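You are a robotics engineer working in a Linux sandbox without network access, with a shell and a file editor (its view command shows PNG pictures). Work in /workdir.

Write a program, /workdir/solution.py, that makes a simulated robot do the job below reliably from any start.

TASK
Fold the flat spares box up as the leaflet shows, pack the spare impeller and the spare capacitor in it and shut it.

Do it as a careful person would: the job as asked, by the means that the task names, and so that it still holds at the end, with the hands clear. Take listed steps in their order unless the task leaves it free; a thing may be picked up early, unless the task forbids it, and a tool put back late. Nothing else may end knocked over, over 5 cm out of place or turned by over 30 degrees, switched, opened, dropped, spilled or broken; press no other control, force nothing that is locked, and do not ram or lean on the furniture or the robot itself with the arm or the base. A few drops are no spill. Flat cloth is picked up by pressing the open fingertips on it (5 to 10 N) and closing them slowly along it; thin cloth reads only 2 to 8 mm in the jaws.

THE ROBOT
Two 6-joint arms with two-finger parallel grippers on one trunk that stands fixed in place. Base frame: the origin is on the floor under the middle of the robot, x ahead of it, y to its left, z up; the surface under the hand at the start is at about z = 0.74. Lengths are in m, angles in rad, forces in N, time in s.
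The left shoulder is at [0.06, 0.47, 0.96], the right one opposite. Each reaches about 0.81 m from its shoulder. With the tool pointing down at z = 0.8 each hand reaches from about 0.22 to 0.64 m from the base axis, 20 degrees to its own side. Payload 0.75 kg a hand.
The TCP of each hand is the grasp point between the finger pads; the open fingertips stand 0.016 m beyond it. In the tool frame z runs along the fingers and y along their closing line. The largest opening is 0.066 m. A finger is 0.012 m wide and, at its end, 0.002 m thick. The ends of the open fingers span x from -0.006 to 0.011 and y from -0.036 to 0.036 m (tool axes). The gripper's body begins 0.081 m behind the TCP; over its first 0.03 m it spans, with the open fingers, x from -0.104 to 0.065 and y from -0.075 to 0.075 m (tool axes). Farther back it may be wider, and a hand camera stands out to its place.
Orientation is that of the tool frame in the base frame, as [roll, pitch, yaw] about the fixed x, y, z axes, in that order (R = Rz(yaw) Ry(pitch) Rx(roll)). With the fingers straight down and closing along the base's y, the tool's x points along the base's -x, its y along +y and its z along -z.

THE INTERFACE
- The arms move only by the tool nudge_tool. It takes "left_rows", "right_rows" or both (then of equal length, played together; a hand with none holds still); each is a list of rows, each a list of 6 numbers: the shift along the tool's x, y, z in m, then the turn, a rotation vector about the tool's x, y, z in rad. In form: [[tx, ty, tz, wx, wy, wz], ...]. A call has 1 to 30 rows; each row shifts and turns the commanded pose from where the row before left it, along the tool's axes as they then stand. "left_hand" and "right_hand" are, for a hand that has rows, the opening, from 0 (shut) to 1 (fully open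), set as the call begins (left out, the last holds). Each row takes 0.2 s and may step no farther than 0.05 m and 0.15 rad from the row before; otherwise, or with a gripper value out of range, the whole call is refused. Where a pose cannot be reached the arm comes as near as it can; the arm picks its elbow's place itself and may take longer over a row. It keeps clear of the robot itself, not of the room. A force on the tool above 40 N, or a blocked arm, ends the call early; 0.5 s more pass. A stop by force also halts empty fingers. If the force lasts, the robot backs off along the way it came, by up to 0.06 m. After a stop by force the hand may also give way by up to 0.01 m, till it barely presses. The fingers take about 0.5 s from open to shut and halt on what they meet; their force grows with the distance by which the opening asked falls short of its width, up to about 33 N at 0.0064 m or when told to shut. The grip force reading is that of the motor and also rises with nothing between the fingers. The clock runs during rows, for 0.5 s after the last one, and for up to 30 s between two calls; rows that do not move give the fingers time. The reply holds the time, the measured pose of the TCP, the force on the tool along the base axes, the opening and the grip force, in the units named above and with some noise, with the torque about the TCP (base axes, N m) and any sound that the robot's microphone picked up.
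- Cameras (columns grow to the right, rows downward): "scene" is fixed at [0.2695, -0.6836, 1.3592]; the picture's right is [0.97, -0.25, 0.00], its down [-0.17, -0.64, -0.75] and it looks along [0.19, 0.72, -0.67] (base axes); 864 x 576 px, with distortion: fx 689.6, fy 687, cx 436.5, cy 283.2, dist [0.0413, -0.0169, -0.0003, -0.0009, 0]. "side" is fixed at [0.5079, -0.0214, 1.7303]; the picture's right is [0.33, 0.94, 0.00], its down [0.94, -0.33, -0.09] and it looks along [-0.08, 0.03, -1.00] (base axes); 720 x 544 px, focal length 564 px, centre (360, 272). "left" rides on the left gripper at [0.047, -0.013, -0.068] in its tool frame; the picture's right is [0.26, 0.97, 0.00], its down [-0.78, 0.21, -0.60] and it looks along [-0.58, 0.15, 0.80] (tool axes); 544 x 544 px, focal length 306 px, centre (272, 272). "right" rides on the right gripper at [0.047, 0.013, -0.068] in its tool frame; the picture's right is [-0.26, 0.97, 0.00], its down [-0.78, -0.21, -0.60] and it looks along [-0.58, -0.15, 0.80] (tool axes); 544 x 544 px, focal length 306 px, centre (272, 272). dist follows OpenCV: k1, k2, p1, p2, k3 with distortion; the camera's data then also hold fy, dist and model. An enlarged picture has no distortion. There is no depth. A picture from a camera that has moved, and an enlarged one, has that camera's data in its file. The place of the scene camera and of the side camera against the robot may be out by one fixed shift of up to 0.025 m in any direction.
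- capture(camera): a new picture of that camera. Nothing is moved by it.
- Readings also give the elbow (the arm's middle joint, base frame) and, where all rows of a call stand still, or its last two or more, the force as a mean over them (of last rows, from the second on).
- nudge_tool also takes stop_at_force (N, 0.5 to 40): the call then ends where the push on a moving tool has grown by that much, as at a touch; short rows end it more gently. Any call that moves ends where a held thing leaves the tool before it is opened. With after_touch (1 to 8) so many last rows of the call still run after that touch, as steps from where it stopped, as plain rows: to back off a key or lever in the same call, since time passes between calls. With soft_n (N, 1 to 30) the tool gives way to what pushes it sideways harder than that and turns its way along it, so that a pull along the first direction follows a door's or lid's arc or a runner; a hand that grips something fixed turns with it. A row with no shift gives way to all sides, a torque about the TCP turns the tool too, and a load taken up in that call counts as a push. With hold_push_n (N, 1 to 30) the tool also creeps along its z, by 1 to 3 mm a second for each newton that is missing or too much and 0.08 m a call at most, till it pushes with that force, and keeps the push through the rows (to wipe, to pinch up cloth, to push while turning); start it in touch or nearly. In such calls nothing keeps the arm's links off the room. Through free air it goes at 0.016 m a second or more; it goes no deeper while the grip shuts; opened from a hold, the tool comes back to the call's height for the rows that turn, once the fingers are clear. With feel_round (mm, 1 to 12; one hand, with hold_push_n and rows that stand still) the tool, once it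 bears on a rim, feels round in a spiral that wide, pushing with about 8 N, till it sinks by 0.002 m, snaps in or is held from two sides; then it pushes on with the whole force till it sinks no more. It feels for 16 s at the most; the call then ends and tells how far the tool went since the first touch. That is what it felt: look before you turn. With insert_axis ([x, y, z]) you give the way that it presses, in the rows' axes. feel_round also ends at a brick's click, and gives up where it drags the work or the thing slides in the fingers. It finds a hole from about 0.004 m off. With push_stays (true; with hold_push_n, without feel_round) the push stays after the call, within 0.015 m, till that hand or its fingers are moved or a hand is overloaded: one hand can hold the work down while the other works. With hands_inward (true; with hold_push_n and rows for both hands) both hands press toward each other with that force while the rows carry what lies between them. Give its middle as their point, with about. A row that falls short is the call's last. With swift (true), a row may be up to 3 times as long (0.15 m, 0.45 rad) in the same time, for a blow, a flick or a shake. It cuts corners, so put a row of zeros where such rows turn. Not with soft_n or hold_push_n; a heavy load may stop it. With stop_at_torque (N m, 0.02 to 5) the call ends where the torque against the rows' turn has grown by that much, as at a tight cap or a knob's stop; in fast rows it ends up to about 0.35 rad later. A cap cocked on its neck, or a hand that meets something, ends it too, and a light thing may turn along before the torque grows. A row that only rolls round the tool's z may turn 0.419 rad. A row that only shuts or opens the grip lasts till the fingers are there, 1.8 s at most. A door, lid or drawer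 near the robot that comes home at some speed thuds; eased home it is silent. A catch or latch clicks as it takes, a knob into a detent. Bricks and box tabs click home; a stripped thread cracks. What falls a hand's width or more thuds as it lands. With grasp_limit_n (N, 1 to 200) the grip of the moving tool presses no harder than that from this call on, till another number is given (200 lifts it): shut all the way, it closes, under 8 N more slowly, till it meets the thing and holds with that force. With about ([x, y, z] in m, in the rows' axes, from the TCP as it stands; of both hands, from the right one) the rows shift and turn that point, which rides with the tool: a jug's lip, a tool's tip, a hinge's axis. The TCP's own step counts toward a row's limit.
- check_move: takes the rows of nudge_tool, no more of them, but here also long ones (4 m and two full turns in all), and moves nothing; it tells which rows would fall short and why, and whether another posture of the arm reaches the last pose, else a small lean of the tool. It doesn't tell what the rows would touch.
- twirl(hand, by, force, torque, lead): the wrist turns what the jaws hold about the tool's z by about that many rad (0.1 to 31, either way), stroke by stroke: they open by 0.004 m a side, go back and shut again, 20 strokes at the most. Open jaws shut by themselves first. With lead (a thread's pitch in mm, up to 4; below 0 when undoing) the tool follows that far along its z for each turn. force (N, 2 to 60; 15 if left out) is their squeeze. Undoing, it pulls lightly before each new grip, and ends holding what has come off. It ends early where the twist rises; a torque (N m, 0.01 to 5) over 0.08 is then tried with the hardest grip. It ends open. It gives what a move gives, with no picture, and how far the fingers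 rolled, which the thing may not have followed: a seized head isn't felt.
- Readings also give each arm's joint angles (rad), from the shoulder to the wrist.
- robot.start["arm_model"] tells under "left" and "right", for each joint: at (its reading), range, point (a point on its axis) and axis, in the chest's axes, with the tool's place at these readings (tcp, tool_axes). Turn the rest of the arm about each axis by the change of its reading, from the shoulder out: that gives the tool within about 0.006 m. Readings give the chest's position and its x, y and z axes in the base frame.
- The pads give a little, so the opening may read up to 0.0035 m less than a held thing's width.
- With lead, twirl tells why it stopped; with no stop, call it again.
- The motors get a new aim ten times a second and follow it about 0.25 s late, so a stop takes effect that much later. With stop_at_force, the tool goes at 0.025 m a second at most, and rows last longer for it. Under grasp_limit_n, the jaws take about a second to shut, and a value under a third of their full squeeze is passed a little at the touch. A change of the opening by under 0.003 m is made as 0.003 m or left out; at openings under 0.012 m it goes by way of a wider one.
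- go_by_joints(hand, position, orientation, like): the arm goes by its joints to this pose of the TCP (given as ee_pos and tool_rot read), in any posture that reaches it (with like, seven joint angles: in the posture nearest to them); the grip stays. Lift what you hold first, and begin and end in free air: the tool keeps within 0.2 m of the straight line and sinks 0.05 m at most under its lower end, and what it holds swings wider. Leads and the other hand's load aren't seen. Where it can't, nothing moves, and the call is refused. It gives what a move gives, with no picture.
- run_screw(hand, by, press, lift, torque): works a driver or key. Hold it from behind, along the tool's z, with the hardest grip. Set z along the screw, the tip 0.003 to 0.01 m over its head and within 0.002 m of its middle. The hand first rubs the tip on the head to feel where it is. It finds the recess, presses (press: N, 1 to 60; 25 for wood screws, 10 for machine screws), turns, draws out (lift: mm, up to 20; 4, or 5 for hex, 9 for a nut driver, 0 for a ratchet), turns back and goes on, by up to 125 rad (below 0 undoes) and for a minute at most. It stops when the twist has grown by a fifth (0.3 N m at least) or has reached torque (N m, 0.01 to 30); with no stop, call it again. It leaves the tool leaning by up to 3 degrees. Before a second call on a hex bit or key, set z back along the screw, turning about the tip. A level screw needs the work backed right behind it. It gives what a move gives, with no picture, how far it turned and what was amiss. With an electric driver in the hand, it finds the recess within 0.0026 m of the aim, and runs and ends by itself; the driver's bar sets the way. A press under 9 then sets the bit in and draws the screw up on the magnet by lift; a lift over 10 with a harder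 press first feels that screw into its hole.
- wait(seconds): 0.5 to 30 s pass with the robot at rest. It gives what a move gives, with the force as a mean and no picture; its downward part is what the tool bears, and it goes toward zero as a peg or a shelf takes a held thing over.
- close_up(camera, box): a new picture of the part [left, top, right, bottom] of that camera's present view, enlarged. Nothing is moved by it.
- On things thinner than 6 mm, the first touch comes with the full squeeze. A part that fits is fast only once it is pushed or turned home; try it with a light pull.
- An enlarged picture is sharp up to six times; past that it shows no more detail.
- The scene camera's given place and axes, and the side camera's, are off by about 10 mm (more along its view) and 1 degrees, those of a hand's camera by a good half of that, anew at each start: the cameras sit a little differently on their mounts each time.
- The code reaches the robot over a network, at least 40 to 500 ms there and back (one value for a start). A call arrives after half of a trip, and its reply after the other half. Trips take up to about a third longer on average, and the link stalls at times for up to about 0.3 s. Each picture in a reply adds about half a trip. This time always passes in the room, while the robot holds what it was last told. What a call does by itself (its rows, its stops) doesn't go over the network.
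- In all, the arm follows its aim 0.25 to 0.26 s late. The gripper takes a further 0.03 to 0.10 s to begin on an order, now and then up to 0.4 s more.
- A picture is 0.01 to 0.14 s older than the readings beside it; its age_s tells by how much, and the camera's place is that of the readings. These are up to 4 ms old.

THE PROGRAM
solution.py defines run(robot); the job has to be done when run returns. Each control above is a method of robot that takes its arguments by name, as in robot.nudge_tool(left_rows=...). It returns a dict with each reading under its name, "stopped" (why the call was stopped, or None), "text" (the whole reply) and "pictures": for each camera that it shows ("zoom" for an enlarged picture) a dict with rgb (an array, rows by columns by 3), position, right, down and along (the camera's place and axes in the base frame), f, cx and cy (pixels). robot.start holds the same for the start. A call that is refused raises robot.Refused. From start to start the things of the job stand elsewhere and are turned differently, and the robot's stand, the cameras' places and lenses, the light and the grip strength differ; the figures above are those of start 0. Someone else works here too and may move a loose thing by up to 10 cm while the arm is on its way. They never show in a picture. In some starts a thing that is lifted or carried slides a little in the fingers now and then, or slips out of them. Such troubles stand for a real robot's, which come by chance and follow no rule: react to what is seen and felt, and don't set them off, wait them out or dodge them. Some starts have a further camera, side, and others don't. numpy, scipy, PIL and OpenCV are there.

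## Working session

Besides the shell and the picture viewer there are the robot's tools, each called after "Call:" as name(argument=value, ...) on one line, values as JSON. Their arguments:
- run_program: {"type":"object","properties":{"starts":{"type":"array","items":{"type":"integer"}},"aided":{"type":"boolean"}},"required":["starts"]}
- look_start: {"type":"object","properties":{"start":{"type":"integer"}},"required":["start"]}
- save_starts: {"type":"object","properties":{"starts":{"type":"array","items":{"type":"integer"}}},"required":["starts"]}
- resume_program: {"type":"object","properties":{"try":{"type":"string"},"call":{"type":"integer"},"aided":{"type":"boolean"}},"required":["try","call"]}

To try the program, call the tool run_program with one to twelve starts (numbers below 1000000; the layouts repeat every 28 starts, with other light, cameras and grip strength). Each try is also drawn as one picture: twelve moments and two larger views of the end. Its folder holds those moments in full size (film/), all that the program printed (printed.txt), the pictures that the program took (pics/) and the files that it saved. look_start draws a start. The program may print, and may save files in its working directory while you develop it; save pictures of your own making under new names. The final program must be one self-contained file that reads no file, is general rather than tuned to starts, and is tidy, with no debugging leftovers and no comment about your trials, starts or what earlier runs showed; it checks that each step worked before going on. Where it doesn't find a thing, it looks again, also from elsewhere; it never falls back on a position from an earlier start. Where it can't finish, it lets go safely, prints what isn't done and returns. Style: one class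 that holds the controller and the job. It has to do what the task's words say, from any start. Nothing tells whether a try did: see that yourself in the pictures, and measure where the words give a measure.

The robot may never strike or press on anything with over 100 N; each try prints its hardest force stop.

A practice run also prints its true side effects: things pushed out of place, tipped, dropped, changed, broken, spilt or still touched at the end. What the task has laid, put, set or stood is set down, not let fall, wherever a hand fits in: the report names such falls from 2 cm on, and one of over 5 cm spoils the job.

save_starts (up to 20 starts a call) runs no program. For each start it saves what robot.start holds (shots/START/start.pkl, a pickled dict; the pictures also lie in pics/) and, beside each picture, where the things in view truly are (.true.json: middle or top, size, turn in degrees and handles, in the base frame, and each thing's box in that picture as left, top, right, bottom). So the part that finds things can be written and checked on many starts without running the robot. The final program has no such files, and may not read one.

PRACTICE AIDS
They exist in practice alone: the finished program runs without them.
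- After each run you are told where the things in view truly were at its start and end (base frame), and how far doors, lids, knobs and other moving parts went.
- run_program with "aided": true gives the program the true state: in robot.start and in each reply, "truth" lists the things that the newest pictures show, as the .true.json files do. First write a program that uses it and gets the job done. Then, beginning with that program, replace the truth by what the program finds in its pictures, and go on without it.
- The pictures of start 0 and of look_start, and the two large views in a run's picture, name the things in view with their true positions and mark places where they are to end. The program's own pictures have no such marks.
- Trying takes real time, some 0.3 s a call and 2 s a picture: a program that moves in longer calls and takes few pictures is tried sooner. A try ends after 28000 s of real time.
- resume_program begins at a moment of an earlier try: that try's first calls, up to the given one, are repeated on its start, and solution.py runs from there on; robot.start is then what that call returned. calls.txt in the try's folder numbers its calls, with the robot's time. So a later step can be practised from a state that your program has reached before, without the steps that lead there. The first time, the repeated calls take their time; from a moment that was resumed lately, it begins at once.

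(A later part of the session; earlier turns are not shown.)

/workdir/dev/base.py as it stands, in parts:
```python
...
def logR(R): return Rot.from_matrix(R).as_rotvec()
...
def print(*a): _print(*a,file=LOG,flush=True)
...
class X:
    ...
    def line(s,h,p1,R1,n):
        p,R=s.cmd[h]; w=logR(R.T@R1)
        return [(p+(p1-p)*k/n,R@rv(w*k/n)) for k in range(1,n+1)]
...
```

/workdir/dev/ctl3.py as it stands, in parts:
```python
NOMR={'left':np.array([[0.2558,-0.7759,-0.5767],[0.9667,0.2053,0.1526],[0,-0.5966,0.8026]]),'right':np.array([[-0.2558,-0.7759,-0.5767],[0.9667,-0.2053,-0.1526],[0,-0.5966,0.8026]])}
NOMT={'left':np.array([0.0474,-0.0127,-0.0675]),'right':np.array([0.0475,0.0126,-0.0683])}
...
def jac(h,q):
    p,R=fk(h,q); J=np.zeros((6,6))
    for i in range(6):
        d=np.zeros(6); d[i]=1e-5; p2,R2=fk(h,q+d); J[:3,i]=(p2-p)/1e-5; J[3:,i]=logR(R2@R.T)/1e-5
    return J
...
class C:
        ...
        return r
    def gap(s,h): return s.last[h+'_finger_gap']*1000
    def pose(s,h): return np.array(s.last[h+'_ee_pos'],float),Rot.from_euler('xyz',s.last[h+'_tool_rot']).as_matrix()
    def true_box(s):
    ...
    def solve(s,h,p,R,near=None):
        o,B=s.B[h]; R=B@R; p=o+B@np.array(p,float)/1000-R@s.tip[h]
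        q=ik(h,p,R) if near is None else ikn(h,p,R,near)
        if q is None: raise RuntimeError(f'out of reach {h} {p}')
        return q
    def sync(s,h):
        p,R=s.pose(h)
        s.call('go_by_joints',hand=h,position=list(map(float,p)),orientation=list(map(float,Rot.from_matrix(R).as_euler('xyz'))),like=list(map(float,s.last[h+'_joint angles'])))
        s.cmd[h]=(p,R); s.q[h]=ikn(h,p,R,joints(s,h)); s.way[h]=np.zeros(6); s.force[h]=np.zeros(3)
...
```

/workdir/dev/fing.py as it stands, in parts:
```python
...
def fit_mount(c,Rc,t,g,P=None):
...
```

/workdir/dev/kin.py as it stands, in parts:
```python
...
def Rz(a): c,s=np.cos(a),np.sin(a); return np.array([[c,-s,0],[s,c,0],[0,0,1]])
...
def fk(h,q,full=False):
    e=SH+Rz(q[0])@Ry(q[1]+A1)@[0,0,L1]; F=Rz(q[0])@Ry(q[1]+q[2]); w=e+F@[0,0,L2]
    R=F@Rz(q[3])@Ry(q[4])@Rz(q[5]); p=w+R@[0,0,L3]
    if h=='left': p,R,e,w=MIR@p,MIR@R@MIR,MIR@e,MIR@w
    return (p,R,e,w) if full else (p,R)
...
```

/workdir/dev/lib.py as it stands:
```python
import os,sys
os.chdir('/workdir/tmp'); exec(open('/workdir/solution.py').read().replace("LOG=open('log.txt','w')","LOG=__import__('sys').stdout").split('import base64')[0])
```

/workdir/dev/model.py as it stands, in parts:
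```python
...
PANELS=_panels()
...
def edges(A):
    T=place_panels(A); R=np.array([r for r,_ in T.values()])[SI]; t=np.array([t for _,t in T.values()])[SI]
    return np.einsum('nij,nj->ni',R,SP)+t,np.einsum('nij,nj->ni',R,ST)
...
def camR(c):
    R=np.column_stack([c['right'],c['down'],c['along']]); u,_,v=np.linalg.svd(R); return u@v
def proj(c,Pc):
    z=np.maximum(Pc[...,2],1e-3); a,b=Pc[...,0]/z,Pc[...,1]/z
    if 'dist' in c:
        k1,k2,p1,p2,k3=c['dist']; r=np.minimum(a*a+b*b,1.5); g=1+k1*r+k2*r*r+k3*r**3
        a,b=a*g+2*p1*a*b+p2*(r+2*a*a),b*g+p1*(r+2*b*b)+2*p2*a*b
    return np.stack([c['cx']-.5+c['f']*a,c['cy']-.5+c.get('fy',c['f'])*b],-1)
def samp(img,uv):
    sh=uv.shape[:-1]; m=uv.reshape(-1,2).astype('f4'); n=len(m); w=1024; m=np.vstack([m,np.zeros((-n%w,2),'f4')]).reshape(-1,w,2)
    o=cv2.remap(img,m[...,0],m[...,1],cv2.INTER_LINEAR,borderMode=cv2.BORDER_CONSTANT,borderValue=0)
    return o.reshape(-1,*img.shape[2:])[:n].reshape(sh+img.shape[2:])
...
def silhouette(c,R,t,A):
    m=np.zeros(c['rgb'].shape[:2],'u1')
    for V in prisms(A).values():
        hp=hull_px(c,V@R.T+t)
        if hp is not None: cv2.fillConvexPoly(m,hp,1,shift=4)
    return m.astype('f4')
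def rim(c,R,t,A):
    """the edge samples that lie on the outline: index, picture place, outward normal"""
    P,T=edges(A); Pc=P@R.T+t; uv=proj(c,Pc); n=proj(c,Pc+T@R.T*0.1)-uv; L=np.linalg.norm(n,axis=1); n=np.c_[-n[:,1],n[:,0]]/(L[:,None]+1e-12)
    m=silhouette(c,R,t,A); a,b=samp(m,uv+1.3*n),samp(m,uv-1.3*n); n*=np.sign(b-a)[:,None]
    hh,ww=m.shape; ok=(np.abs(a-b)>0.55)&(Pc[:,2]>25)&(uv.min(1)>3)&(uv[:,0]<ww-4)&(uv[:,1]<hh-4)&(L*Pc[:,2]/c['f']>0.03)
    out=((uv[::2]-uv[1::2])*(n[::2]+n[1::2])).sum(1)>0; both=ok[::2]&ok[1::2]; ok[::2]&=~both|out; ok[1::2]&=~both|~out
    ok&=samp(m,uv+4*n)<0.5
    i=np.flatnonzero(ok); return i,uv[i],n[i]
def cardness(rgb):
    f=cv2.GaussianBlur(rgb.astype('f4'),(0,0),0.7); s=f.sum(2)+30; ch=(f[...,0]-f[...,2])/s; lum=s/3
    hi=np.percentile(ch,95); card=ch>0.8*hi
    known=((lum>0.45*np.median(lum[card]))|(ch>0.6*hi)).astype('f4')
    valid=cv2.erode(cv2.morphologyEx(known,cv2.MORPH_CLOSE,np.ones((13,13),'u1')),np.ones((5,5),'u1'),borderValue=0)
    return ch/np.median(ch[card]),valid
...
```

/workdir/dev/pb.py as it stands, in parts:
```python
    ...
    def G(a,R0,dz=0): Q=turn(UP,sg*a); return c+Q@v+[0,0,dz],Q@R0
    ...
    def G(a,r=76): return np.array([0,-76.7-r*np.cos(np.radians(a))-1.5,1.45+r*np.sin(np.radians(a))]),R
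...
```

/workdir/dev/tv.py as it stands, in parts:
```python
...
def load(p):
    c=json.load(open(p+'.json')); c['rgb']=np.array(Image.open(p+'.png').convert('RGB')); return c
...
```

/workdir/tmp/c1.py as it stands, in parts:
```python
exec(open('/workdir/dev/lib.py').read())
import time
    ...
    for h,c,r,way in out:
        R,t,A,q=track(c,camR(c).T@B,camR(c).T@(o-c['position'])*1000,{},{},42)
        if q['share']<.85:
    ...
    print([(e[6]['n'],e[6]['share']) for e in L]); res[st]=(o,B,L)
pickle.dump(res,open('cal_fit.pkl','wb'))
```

```bash
cd /workdir; cat > tmp/c2.py <<'E'
exec(open('/workdir/dev/lib.py').read())
res=pickle.load(open('cal_fit.pkl','rb'))
def jacp(h,q,sel):
    J=np.zeros((3,6)); f=lambda q:sel(*fk(h,q,True)); p=f(q)
    for i in range(6): d=np.zeros(6); d[i]=1e-5; J[:,i]=(f(q+d)-p)/1e-5
    return J
def grav(h,q):
    return -9.81*(1.2*jacp(h,q,lambda p,R,e,w:e)[2]+1.0*jacp(h,q,lambda p,R,e,w:w)[2]+0.9*jacp(h,q,lambda p,R,e,w:w+R@[-0.005,0,0.08])[2])
rows=[]
for st,(o,B,L) in res.items():
    for h,c,r,way,R,t,qq in L:
        if qq['share']<.72 or qq['n']<58: continue
        q=np.array(r[h+'_joint angles'])[[0,1,3,4,5,6]]
        pr,Rr=np.array(r[h+'_ee_pos']),Rot.from_euler('xyz',r[h+'_tool_rot']).as_matrix()
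        Rc=B@R.T; pc=o-Rc@t/1000     # true camera
        Rg=camR(c); pg=np.array(c['position']); dR=Rc@Rg.T
        tip=pr+Rr@[0,0,.016]; e=np.r_[pc+dR@(tip-pg)-tip,logR(dR)]
        J=jac(h,q); J[:3]+=np.cross(J[3:].T,Rr@[0,0,.016]).T
        Jm=np.zeros((6,6)); Jm[:3,:3]=Rr; Jm[3:,3:]=Rr; Jm[:3,3:]=np.cross(Rr.T,tip-pg).T
        rows.append((st,h,e,J,Jm,grav(h,q),way,q,qq))
print(len(rows)); W=np.r_[[1/.0015]*3,[1/.008]*3]
keys=sorted({r[:2] for r in rows})
def fit(feats,per=True,verbose=False):
    nf=len(feats); N=len(keys)*12+nf*6*(len(keys) if per else 1); A=[];b=[]
    for st,h,e,J,Jm,g,way,q,_ in rows:
        k=keys.index((st,h)); M=np.zeros((6,N)); M[:,k*12:k*12+6]=J; M[:,k*12+6:k*12+12]=Jm
        for i,f in enumerate(feats): o=len(keys)*12+(k*nf*6 if per else 0)+i*6; M[:,o:o+6]=J*f(g,way,q)
        A.append(M*W[:,None]); b.append(e*W)
    A=np.array(A);b=np.array(b); w=np.ones(len(A)); pr=np.r_[np.tile(np.r_[[.03]*6,[.006]*3,[.012]*3],len(keys)),np.full(N-12*len(keys),.03)]
    for it in range(6):
        Aw=(A*w[:,None,None]).reshape(-1,N); x=np.linalg.solve(Aw.T@Aw+np.diag(pr**-2.),Aw.T@(b*w[:,None]).ravel()); r=b-A@x; w=1/np.sqrt(1+(r**2).mean(1)/2)
    r=r/W; print('pos mm med',np.round(np.median(np.abs(r[:,:3]),0)*1000,1),'p90',np.round(np.percentile(np.linalg.norm(r[:,:3],axis=1),90)*1000,1),'rot deg',np.round(np.degrees(np.median(np.abs(r[:,3:]),0)),2),np.round(np.degrees(np.percentile(np.linalg.norm(r[:,3:],axis=1),90)),2))
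    if verbose:
        for k,key in enumerate(keys): print(key,np.round(np.degrees(x[k*12:k*12+6]),1),np.round(x[k*12+6:k*12+9]*1000,1),np.round(np.degrees(x[k*12+9:k*12+12]),1))
        print(np.round(np.degrees(x[len(keys)*12:]).reshape(-1,6*max(nf,1)),2))
    return x,r
e=np.array([r[2] for r in rows]); print('raw',np.median(np.linalg.norm(e[:,:3],axis=1)),np.degrees(np.median(np.linalg.norm(e[:,3:],axis=1))))
print('tau range',np.ptp([r[5] for r in rows],axis=0),np.mean([r[5] for r in rows],axis=0))
fit([],verbose=True)
fit([lambda g,w,q:g],False,True)
fit([lambda g,w,q:g,lambda g,w,q:w],False)
fit([lambda g,w,q:g,lambda g,w,q:w,lambda g,w,q:np.tanh(g/.05)],False,True)
fit([lambda g,w,q:g],True)
fit([lambda g,w,q:q-q*0],True)
E
time python tmp/c2.py
```

```text
155
raw 0.009005015589676604 3.266047528484074
tau range [0.     5.1168 2.0168 0.7858 0.6451 0.0573] [ 0.     11.2442  4.9866 -0.0314 -0.0077  0.0005]
pos mm med [0.7 0.8 0.7] p90 3.3 rot deg [0.21 0.19 0.15] 1.07
(3, 'left') [ 1.9  0.1 -0.1 -2.7 -2.4 -0.8] [1.7 1.9 8. ] [-0.  -0.2  0.1]
(3, 'right') [ 0.3  0.5 -0.4 -0.7  0.1  0.6] [-3.5 -1.6  2.7] [-0.3 -0.2  0.1]
(5, 'left') [ 0.1 -0.2  0.   0.2 -0.3  2.6] [-2.2 -0.9  8.6] [-0.2  0.4 -0.4]
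(5, 'right') [ 0.8  0.4 -0.4 -1.7 -0.4 -0.6] [-3.8  4.6 -8.2] [ 0.7 -0.3 -0.2]
(7, 'left') [ 0.1 -0.2  0.5  0.5 -0.9 -1.1] [3.7 5.3 1.9] [-0.2  0.2  0.1]
(7, 'right') [ 1.8 -0.2  0.9 -2.2 -3.6  2.3] [ 6.6  3.5 -8. ] [-0.2 -0.4  0.3]
(16, 'left') [-0.2 -1.1  1.4  1.8 -2.1  2. ] [ 5.3 -1.  -4. ] [-0.2 -0.4 -0.3]
(16, 'right') [ 1.1  0.3  0.1 -2.  -1.5 -3.1] [ 7.3 -3.6  0.3] [ 0.1  0.4 -0.4]
[]
pos mm med [0.6 0.8 0.7] p90 3.3 rot deg [0.22 0.19 0.14] 1.07
(3, 'left') [ 1.9  0.1 -0.6 -2.7 -2.4 -0.8] [1.7 1.9 8. ] [-0.  -0.2  0.1]
(3, 'right') [ 0.3  0.5 -0.9 -0.7  0.1  0.6] [-3.5 -1.6  2.7] [-0.3 -0.2  0.1]
(5, 'left') [ 0.1 -0.2 -0.4  0.2 -0.3  2.6] [-2.2 -0.8  8.6] [-0.2  0.4 -0.4]
(5, 'right') [ 0.8  0.5 -0.9 -1.7 -0.4 -0.6] [-3.8  4.5 -8.3] [ 0.7 -0.3 -0.2]
(7, 'left') [ 0.1 -0.2 -0.   0.5 -1.  -1.1] [3.8 5.3 2. ] [-0.2  0.2  0.1]
(7, 'right') [ 1.8 -0.2  0.5 -2.2 -3.6  2.3] [ 6.5  3.5 -8. ] [-0.2 -0.5  0.3]
(16, 'left') [-0.2 -1.   0.9  1.8 -2.1  2. ] [ 5.3 -0.9 -4. ] [-0.2 -0.4 -0.3]
(16, 'right') [ 1.1  0.3 -0.4 -2.  -1.6 -3.1] [ 7.3 -3.6  0.3] [ 0.1  0.4 -0.4]
[[ 0.   -0.    0.1   0.3  -0.27 -0.03]]
pos mm med [0.7 0.7 0.7] p90 3.4 rot deg [0.23 0.18 0.15] 1.03
pos mm med [0.6 0.8 0.7] p90 3.4 rot deg [0.23 0.19 0.15] 1.03
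(3, 'left') [ 1.9  0.1 -0.4 -2.7 -2.4 -0.8] [1.7 1.9 8. ] [-0.  -0.2  0.1]
(3, 'right') [ 0.3  0.5 -0.7 -0.7  0.1  0.6] [-3.5 -1.7  2.8] [-0.2 -0.2  0.1]
(5, 'left') [ 0.1 -0.2 -0.2  0.2 -0.3  2.6] [-2.1 -0.8  8.5] [-0.2  0.4 -0.4]
(5, 'right') [ 0.8  0.5 -0.7 -1.7 -0.4 -0.6] [-3.8  4.5 -8.3] [ 0.7 -0.4 -0.2]
(7, 'left') [ 0.1 -0.2  0.2  0.5 -1.  -1.1] [3.8 5.3 1.9] [-0.2  0.2  0.1]
(7, 'right') [ 1.8 -0.2  0.7 -2.2 -3.6  2.3] [ 6.5  3.5 -8. ] [-0.2 -0.5  0.3]
(16, 'left') [-0.2 -1.   1.1  1.8 -2.1  2. ] [ 5.3 -0.9 -4. ] [-0.2 -0.4 -0.3]
(16, 'right') [ 1.1  0.3 -0.2 -2.  -1.6 -3.1] [ 7.3 -3.6  0.3] [ 0.1  0.4 -0.4]
[[ 0.    0.    0.09 -0.04 -0.37 -0.04  0.01 -0.01 -0.   -0.    0.04  0.06  0.   -0.07 -0.14  0.07  0.04 -0.04]]
pos mm med [0.6 0.8 0.7] p90 3.2 rot deg [0.23 0.19 0.14] 1.05
pos mm med [0.6 0.6 0.6] p90 3.2 rot deg [0.2  0.18 0.12] 1.04
real	0m0.991s
user	0m1.051s
sys	0m0.175s
```

```bash
cd /workdir; cat > tmp/v3.py <<'E'
exec(open('/workdir/dev/lib.py').read())
ims=[]
for n in range(20):
    s=pickle.load(open(f'/workdir/shots/{n}/start.pkl','rb'))['pictures']
    a=cv2.resize(s['scene']['rgb'],(300,200),interpolation=cv2.INTER_AREA); b=cv2.resize(s['right']['rgb'],(200,200),interpolation=cv2.INTER_AREA)
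    ims.append(np.hstack([a,b]))
Image.fromarray(np.vstack([np.hstack(ims[i:i+4]) for i in range(0,20,4)])).save('/workdir/tmp/m.png')
E
python tmp/v3.py
```

```text
(no output)
```

View /workdir/tmp/m.png

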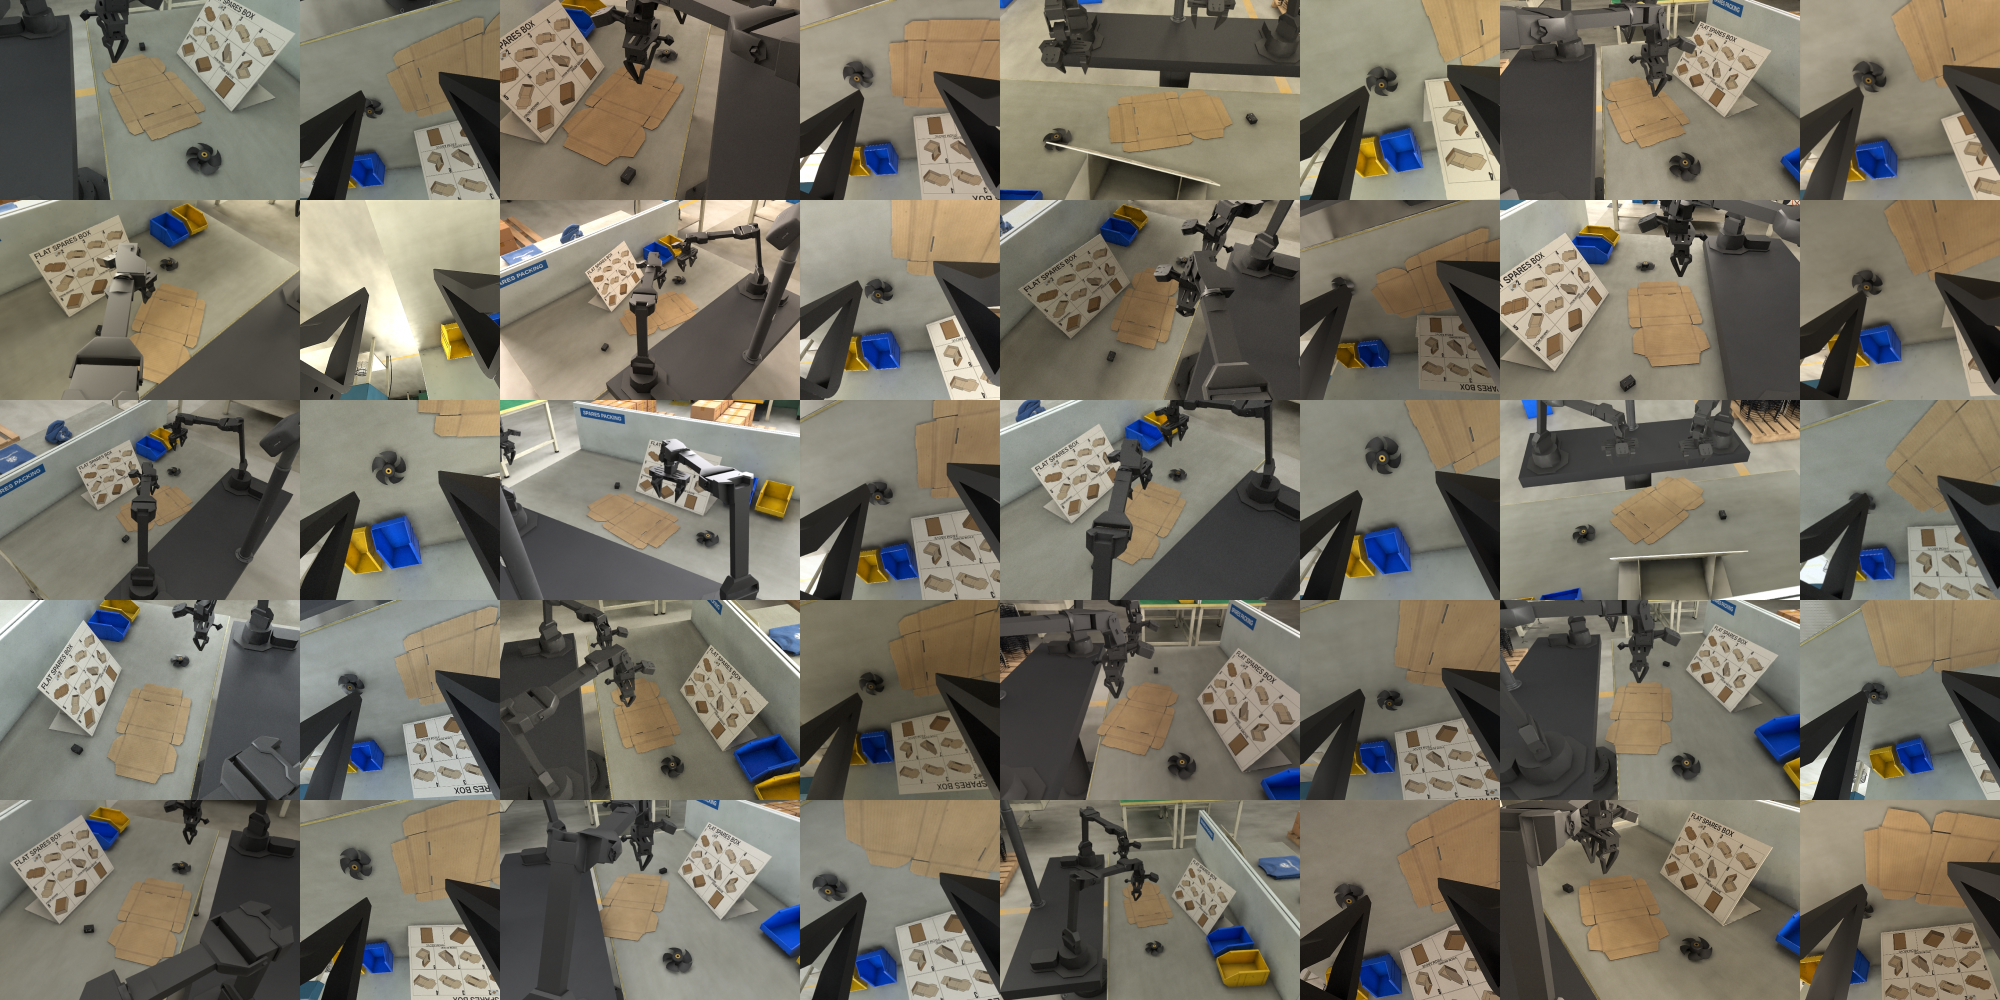

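```bash
cd /workdir; cat > tmp/c3.py <<'E'
exec(open('/workdir/dev/lib.py').read())
res=pickle.load(open('cal_fit.pkl','rb'))
for st in (3,5,7,16):
    o,B,L=res[st]
    for hh in H:
        D=[]; G=[]
        for h,c,r,way,R,t,qq in L:
            if h==hh:
                d,_,rms=fit_mount(c,NOMR[h],NOMT[h],r[h+'_finger_gap']); D.append(d)
                pr,Rr=np.array(r[h+'_ee_pos']),Rot.from_euler('xyz',r[h+'_tool_rot']).as_matrix(); G.append(np.r_[Rr.T@(c['position']-pr)*1000,np.degrees(logR(Rr.T@camR(c)@NOMR[h].T)),c['f']])
        D=np.array(D); print(st,hh,np.round(np.median(D[:,3:],0)*1000,1),np.round(np.degrees(np.median(D[:,:3],0)),1),'given',np.round(np.mean(G,0),1))
# outline residuals in mm
acc={}
for st,(o,B,L) in res.items():
    for h,c,r,way,R,t,qq in L:
        if qq['share']<.75: continue
        red,valid=cardness(c['rgb']); i,uv,n=rim(c,R,t,{}); k=np.arange(-9,9.1,.5); S=uv[:,None]+k[None,:,None]*n[:,None]
        v=samp(red,S); g=v[:,:-4]-v[:,4:]; kk=k[2:-2]; ok=samp(valid,S).min(1)>.5; j=np.argmax(g,1); gm=g[np.arange(len(j)),j]
        w=np.clip(g-.6*gm[:,None],0,None)*(np.abs(kk-kk[j][:,None])<2); off=(w*kk).sum(1)/(w.sum(1)+1e-9)
        P,T=edges({}); N=np.cross(T[i],UP); sc=((proj(c,(P[i]+N*.1)@R.T+t)-uv)*n).sum(1)/.1
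        for a,e,s,nn,good in zip(i,off,sc,N,ok&(gm>.13)):
            if good and abs(s)>1.0: acc.setdefault(a//2,[]).append((e/abs(s),a%2,*(nn*np.sign(s))[:2]))
P=edges({})[0][::2]; im=np.full((1520,940,3),255,'u1'); f=lambda p:(int(470+3*p[0]),int(950-3*p[1]))
for n,(_,_,_,pl) in PANELS.items(): cv2.polylines(im,[np.array([f(p) for p in pl])],True,(170,170,170))
for a,v in acc.items():
    v=np.array(v); 
    for z,col in ((1,(255,0,0)),(0,(0,0,255))):
        u=v[v[:,1]==z]
        if len(u)>=3: cv2.line(im,f(P[a]),f(P[a,:2]+8*np.median(u[:,0])*u[0,2:]),col,2)
Image.fromarray(im).rotate(90,expand=True).save('m.png')
E
time python tmp/c3.py
```

```text
3 left [-0.3  2.4  8.6] [ 0.1 -0.1 -0.2] given [ 47.6 -12.4 -67.6  -0.1  -0.    0.  306.3]
3 right [-4.7 -2.2  5.2] [-0.3 -0.3  0.2] given [ 47.6  12.7 -68.3  -0.   -0.    0.1 306.3]
5 left [-3.5 -0.8  6.4] [-0.1  0.3 -0.2] given [ 47.6 -12.5 -67.6  -0.   -0.   -0.  306.3]
5 right [-4.9  2.8 -6.2] [ 0.3 -0.4 -0.2] given [ 47.5  12.6 -68.3  -0.    0.   -0.  306.3]
7 left [2.6 5.5 2.1] [-0.1  0.2 -0.4] given [ 47.5 -12.5 -67.5  -0.   -0.   -0.  306.3]
7 right [ 4.2  1.7 -4.9] [-0.3 -0.2  0. ] given [ 47.5  12.6 -68.4  -0.   -0.   -0.  306.3]
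16 left [ 4.  -0.2 -4.9] [-0.2 -0.2  0.1] given [ 47.7 -12.5 -67.7  -0.   -0.   -0.  306.3]
16 right [ 6.5 -3.6  3.8] [-0.1  0.3  0.1] given [ 47.4  12.6 -68.3   0.    0.    0.  306.3]
real	0m57.829s
user	0m54.520s
sys	0m3.978s
```

View /workdir/tmp/m.png

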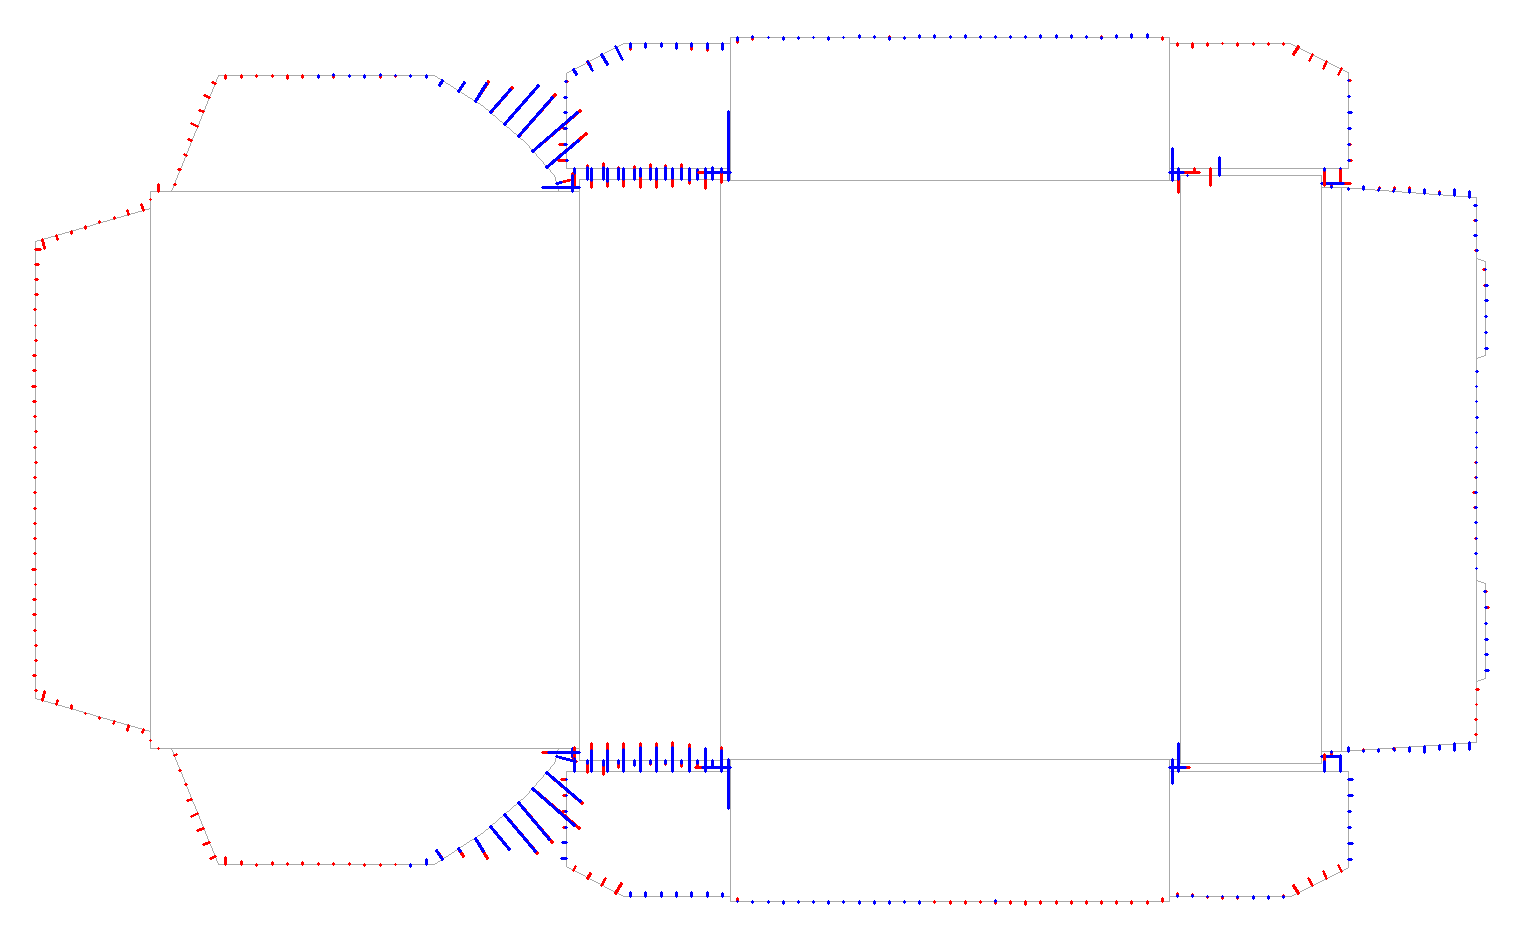

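```bash
cd /workdir; cat > tmp/c4.py <<'E'
exec(open('/workdir/dev/lib.py').read())
import json,glob
for n in range(20):
    s=pickle.load(open(f'/workdir/shots/{n}/start.pkl','rb')); T={}
    for f in glob.glob(f'/workdir/shots/{n}/pics/*.true.json'):
        j=json.load(open(f)); j=j if isinstance(j,list) else j.get('things',j)
        for t in j: T[t['name']]=t
    b=T['flat spares box']; o=np.array([*b['centre'][:2],.74]); B=Rz(np.radians(b['yaw'])); line=''
    for cam,c in s['pictures'].items():
        m=silhouette(c,camR(c).T@B,camR(c).T@(o-c['position'])*1000,{})
        f=cv2.GaussianBlur(c['rgb'].astype('f4'),(0,0),.8); ch=np.log((f[...,0]+8)/(f[...,2]+8)); lum=f.mean(2)
        i=cv2.erode(m,np.ones((15,15)))>0; r=(cv2.dilate(m,np.ones((61,61)))>0)&(cv2.dilate(m,np.ones((35,35)))==0)
        if i.sum()<500: continue
        l=np.percentile(lum[i],80); i&=lum>.7*l; r&=lum>.6*l
        line+=f' | {cam[:2]} {np.median(ch[i]):.2f} d{np.median(ch[i])-np.median(ch[r]):.2f} L{l:.0f}/{np.median(lum[r]):.0f}'
    print(n,line,np.round(s['left_ee_pos'],2),np.round(s['right_ee_pos'],2))
E
python tmp/c4.py 2>&1 | cut -c1-190; python - <<'E'
import pickle
s=pickle.load(open('/workdir/shots/4/start.pkl','rb')); print({k:v for k,v in s.items() if 'joint angles' in k or 'rot' in k})
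E
```

```text
0  | sc 0.42 d0.37 L128/128 | ri 0.45 d0.36 L115/121 | le 0.52 d0.37 L126/125 | si 0.53 d0.37 L126/126 [0.34 0.1  1.01] [ 0.32 -0.15  1.04]
1  | sc 0.63 d0.37 L112/117 | ri 0.53 d0.36 L134/144 | le 0.58 d0.37 L104/102 | si 0.61 d0.37 L102/111 [0.37 0.19 1.02] [ 0.33 -0.13  1.02]
2  | sc 0.59 d0.37 L134/139 | ri 0.53 d0.36 L159/153 | le 0.56 d0.35 L132/131 | si 0.56 d0.36 L140/141 [0.28 0.08 1.07] [ 0.48 -0.35  1.  ]
3  | sc 0.55 d0.36 L138/134 | ri 0.55 d0.36 L141/136 | le 0.53 d0.35 L134/124 | si 0.47 d0.37 L125/113 [0.34 0.1  1.05] [ 0.38 -0.18  0.99]
4  | sc 0.57 d0.37 L147/121 | le 0.57 d0.35 L173/148 | si 0.55 d0.35 L148/126 [0.36 0.21 1.03] [ 0.34 -0.71  1.02]
5  | sc 0.58 d0.36 L147/134 | ri 0.46 d0.36 L165/146 | le 0.52 d0.36 L159/149 | si 0.52 d0.35 L137/128 [0.32 0.16 1.05] [ 0.38 -0.17  1.  ]
6  | sc 0.57 d0.37 L103/101 | ri 0.57 d0.37 L89/103 | le 0.57 d0.37 L110/122 | si 0.56 d0.36 L105/103 [0.28 0.08 1.05] [ 0.26 -0.12  1.08]
7  | sc 0.52 d0.36 L143/137 | ri 0.57 d0.37 L117/119 | le 0.45 d0.36 L127/126 | si 0.56 d0.37 L124/120 [0.33 0.14 1.04] [ 0.38 -0.23  1.  ]
8  | sc 0.48 d0.36 L121/117 | ri 0.45 d0.36 L161/158 | le 0.50 d0.36 L127/127 | si 0.40 d0.36 L119/115 [0.34 0.1  0.99] [ 0.47 -0.35  1.01]
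9  | sc 0.44 d0.36 L144/136 | ri 0.47 d0.36 L121/124 | si 0.51 d0.37 L123/125 [0.3  0.74 0.98] [ 0.33 -0.13  1.01]
10  | sc 0.45 d0.36 L136/132 | ri 0.46 d0.36 L125/129 | le 0.46 d0.36 L142/141 | si 0.48 d0.36 L125/120 [0.35 0.03 1.03] [ 0.48 -0.35  1.  ]
11  | sc 0.48 d0.36 L134/136 | ri 0.40 d0.36 L127/128 | le 0.43 d0.35 L139/128 | si 0.46 d0.35 L159/140 [0.4  0.21 1.  ] [ 0.34 -0.1   1.  ]
12  | sc 0.39 d0.37 L142/145 | ri 0.34 d0.36 L145/152 | si 0.36 d0.37 L140/147 [0.3  0.75 1.05] [ 0.28 -0.06  1.07]
13  | sc 0.54 d0.37 L121/113 | ri 0.60 d0.37 L92/91 | le 0.64 d0.37 L133/130 | si 0.53 d0.37 L116/105 [0.34 0.08 1.  ] [ 0.38 -0.28  1.07]
14  | sc 0.52 d0.36 L127/111 | ri 0.48 d0.36 L117/110 | le 0.56 d0.36 L129/126 | si 0.56 d0.37 L125/111 [0.39 0.15 0.97] [ 0.35 -0.23  1.02]
15  | sc 0.47 d0.35 L137/128 | ri 0.42 d0.36 L130/128 | le 0.42 d0.36 L126/117 | si 0.48 d0.37 L116/103 [0.29 0.05 1.07] [ 0.36 -0.33  1.04]
16  | sc 0.48 d0.36 L127/122 | ri 0.44 d0.36 L135/133 | si 0.43 d0.36 L138/136 [0.33 0.71 1.01] [ 0.33 -0.14  1.03]
17  | sc 0.41 d0.35 L143/146 | ri 0.41 d0.36 L133/134 | le 0.38 d0.36 L146/148 | si 0.36 d0.36 L139/141 [0.33 0.26 1.05] [ 0.35 -0.04  1.01]
18  | sc 0.50 d0.37 L113/113 | ri 0.56 d0.36 L116/119 | le 0.42 d0.36 L139/141 | si 0.43 d0.37 L126/128 [0.33 0.13 1.01] [ 0.38 -0.18  0.98]
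19  | sc 0.60 d0.36 L124/113 | ri 0.58 d0.36 L132/127 | le 0.57 d0.37 L137/122 | si 0.54 d0.35 L127/123 [0.4  0.13 0.98] [ 0.33 -0.14  1.02]
{'left_tool_rot': [3.135, -0.011, 3.14], 'left_joint angles': [0.714, 0.152, 0.0, 1.468, 0.002, 1.534, 0.712], 'right_tool_rot': [3.122, -0.028, -3.142], 'right_joint angles': [-0.709, 0.042, 0.0, 1.642, -0.003, 1.492, -0.709]}
```

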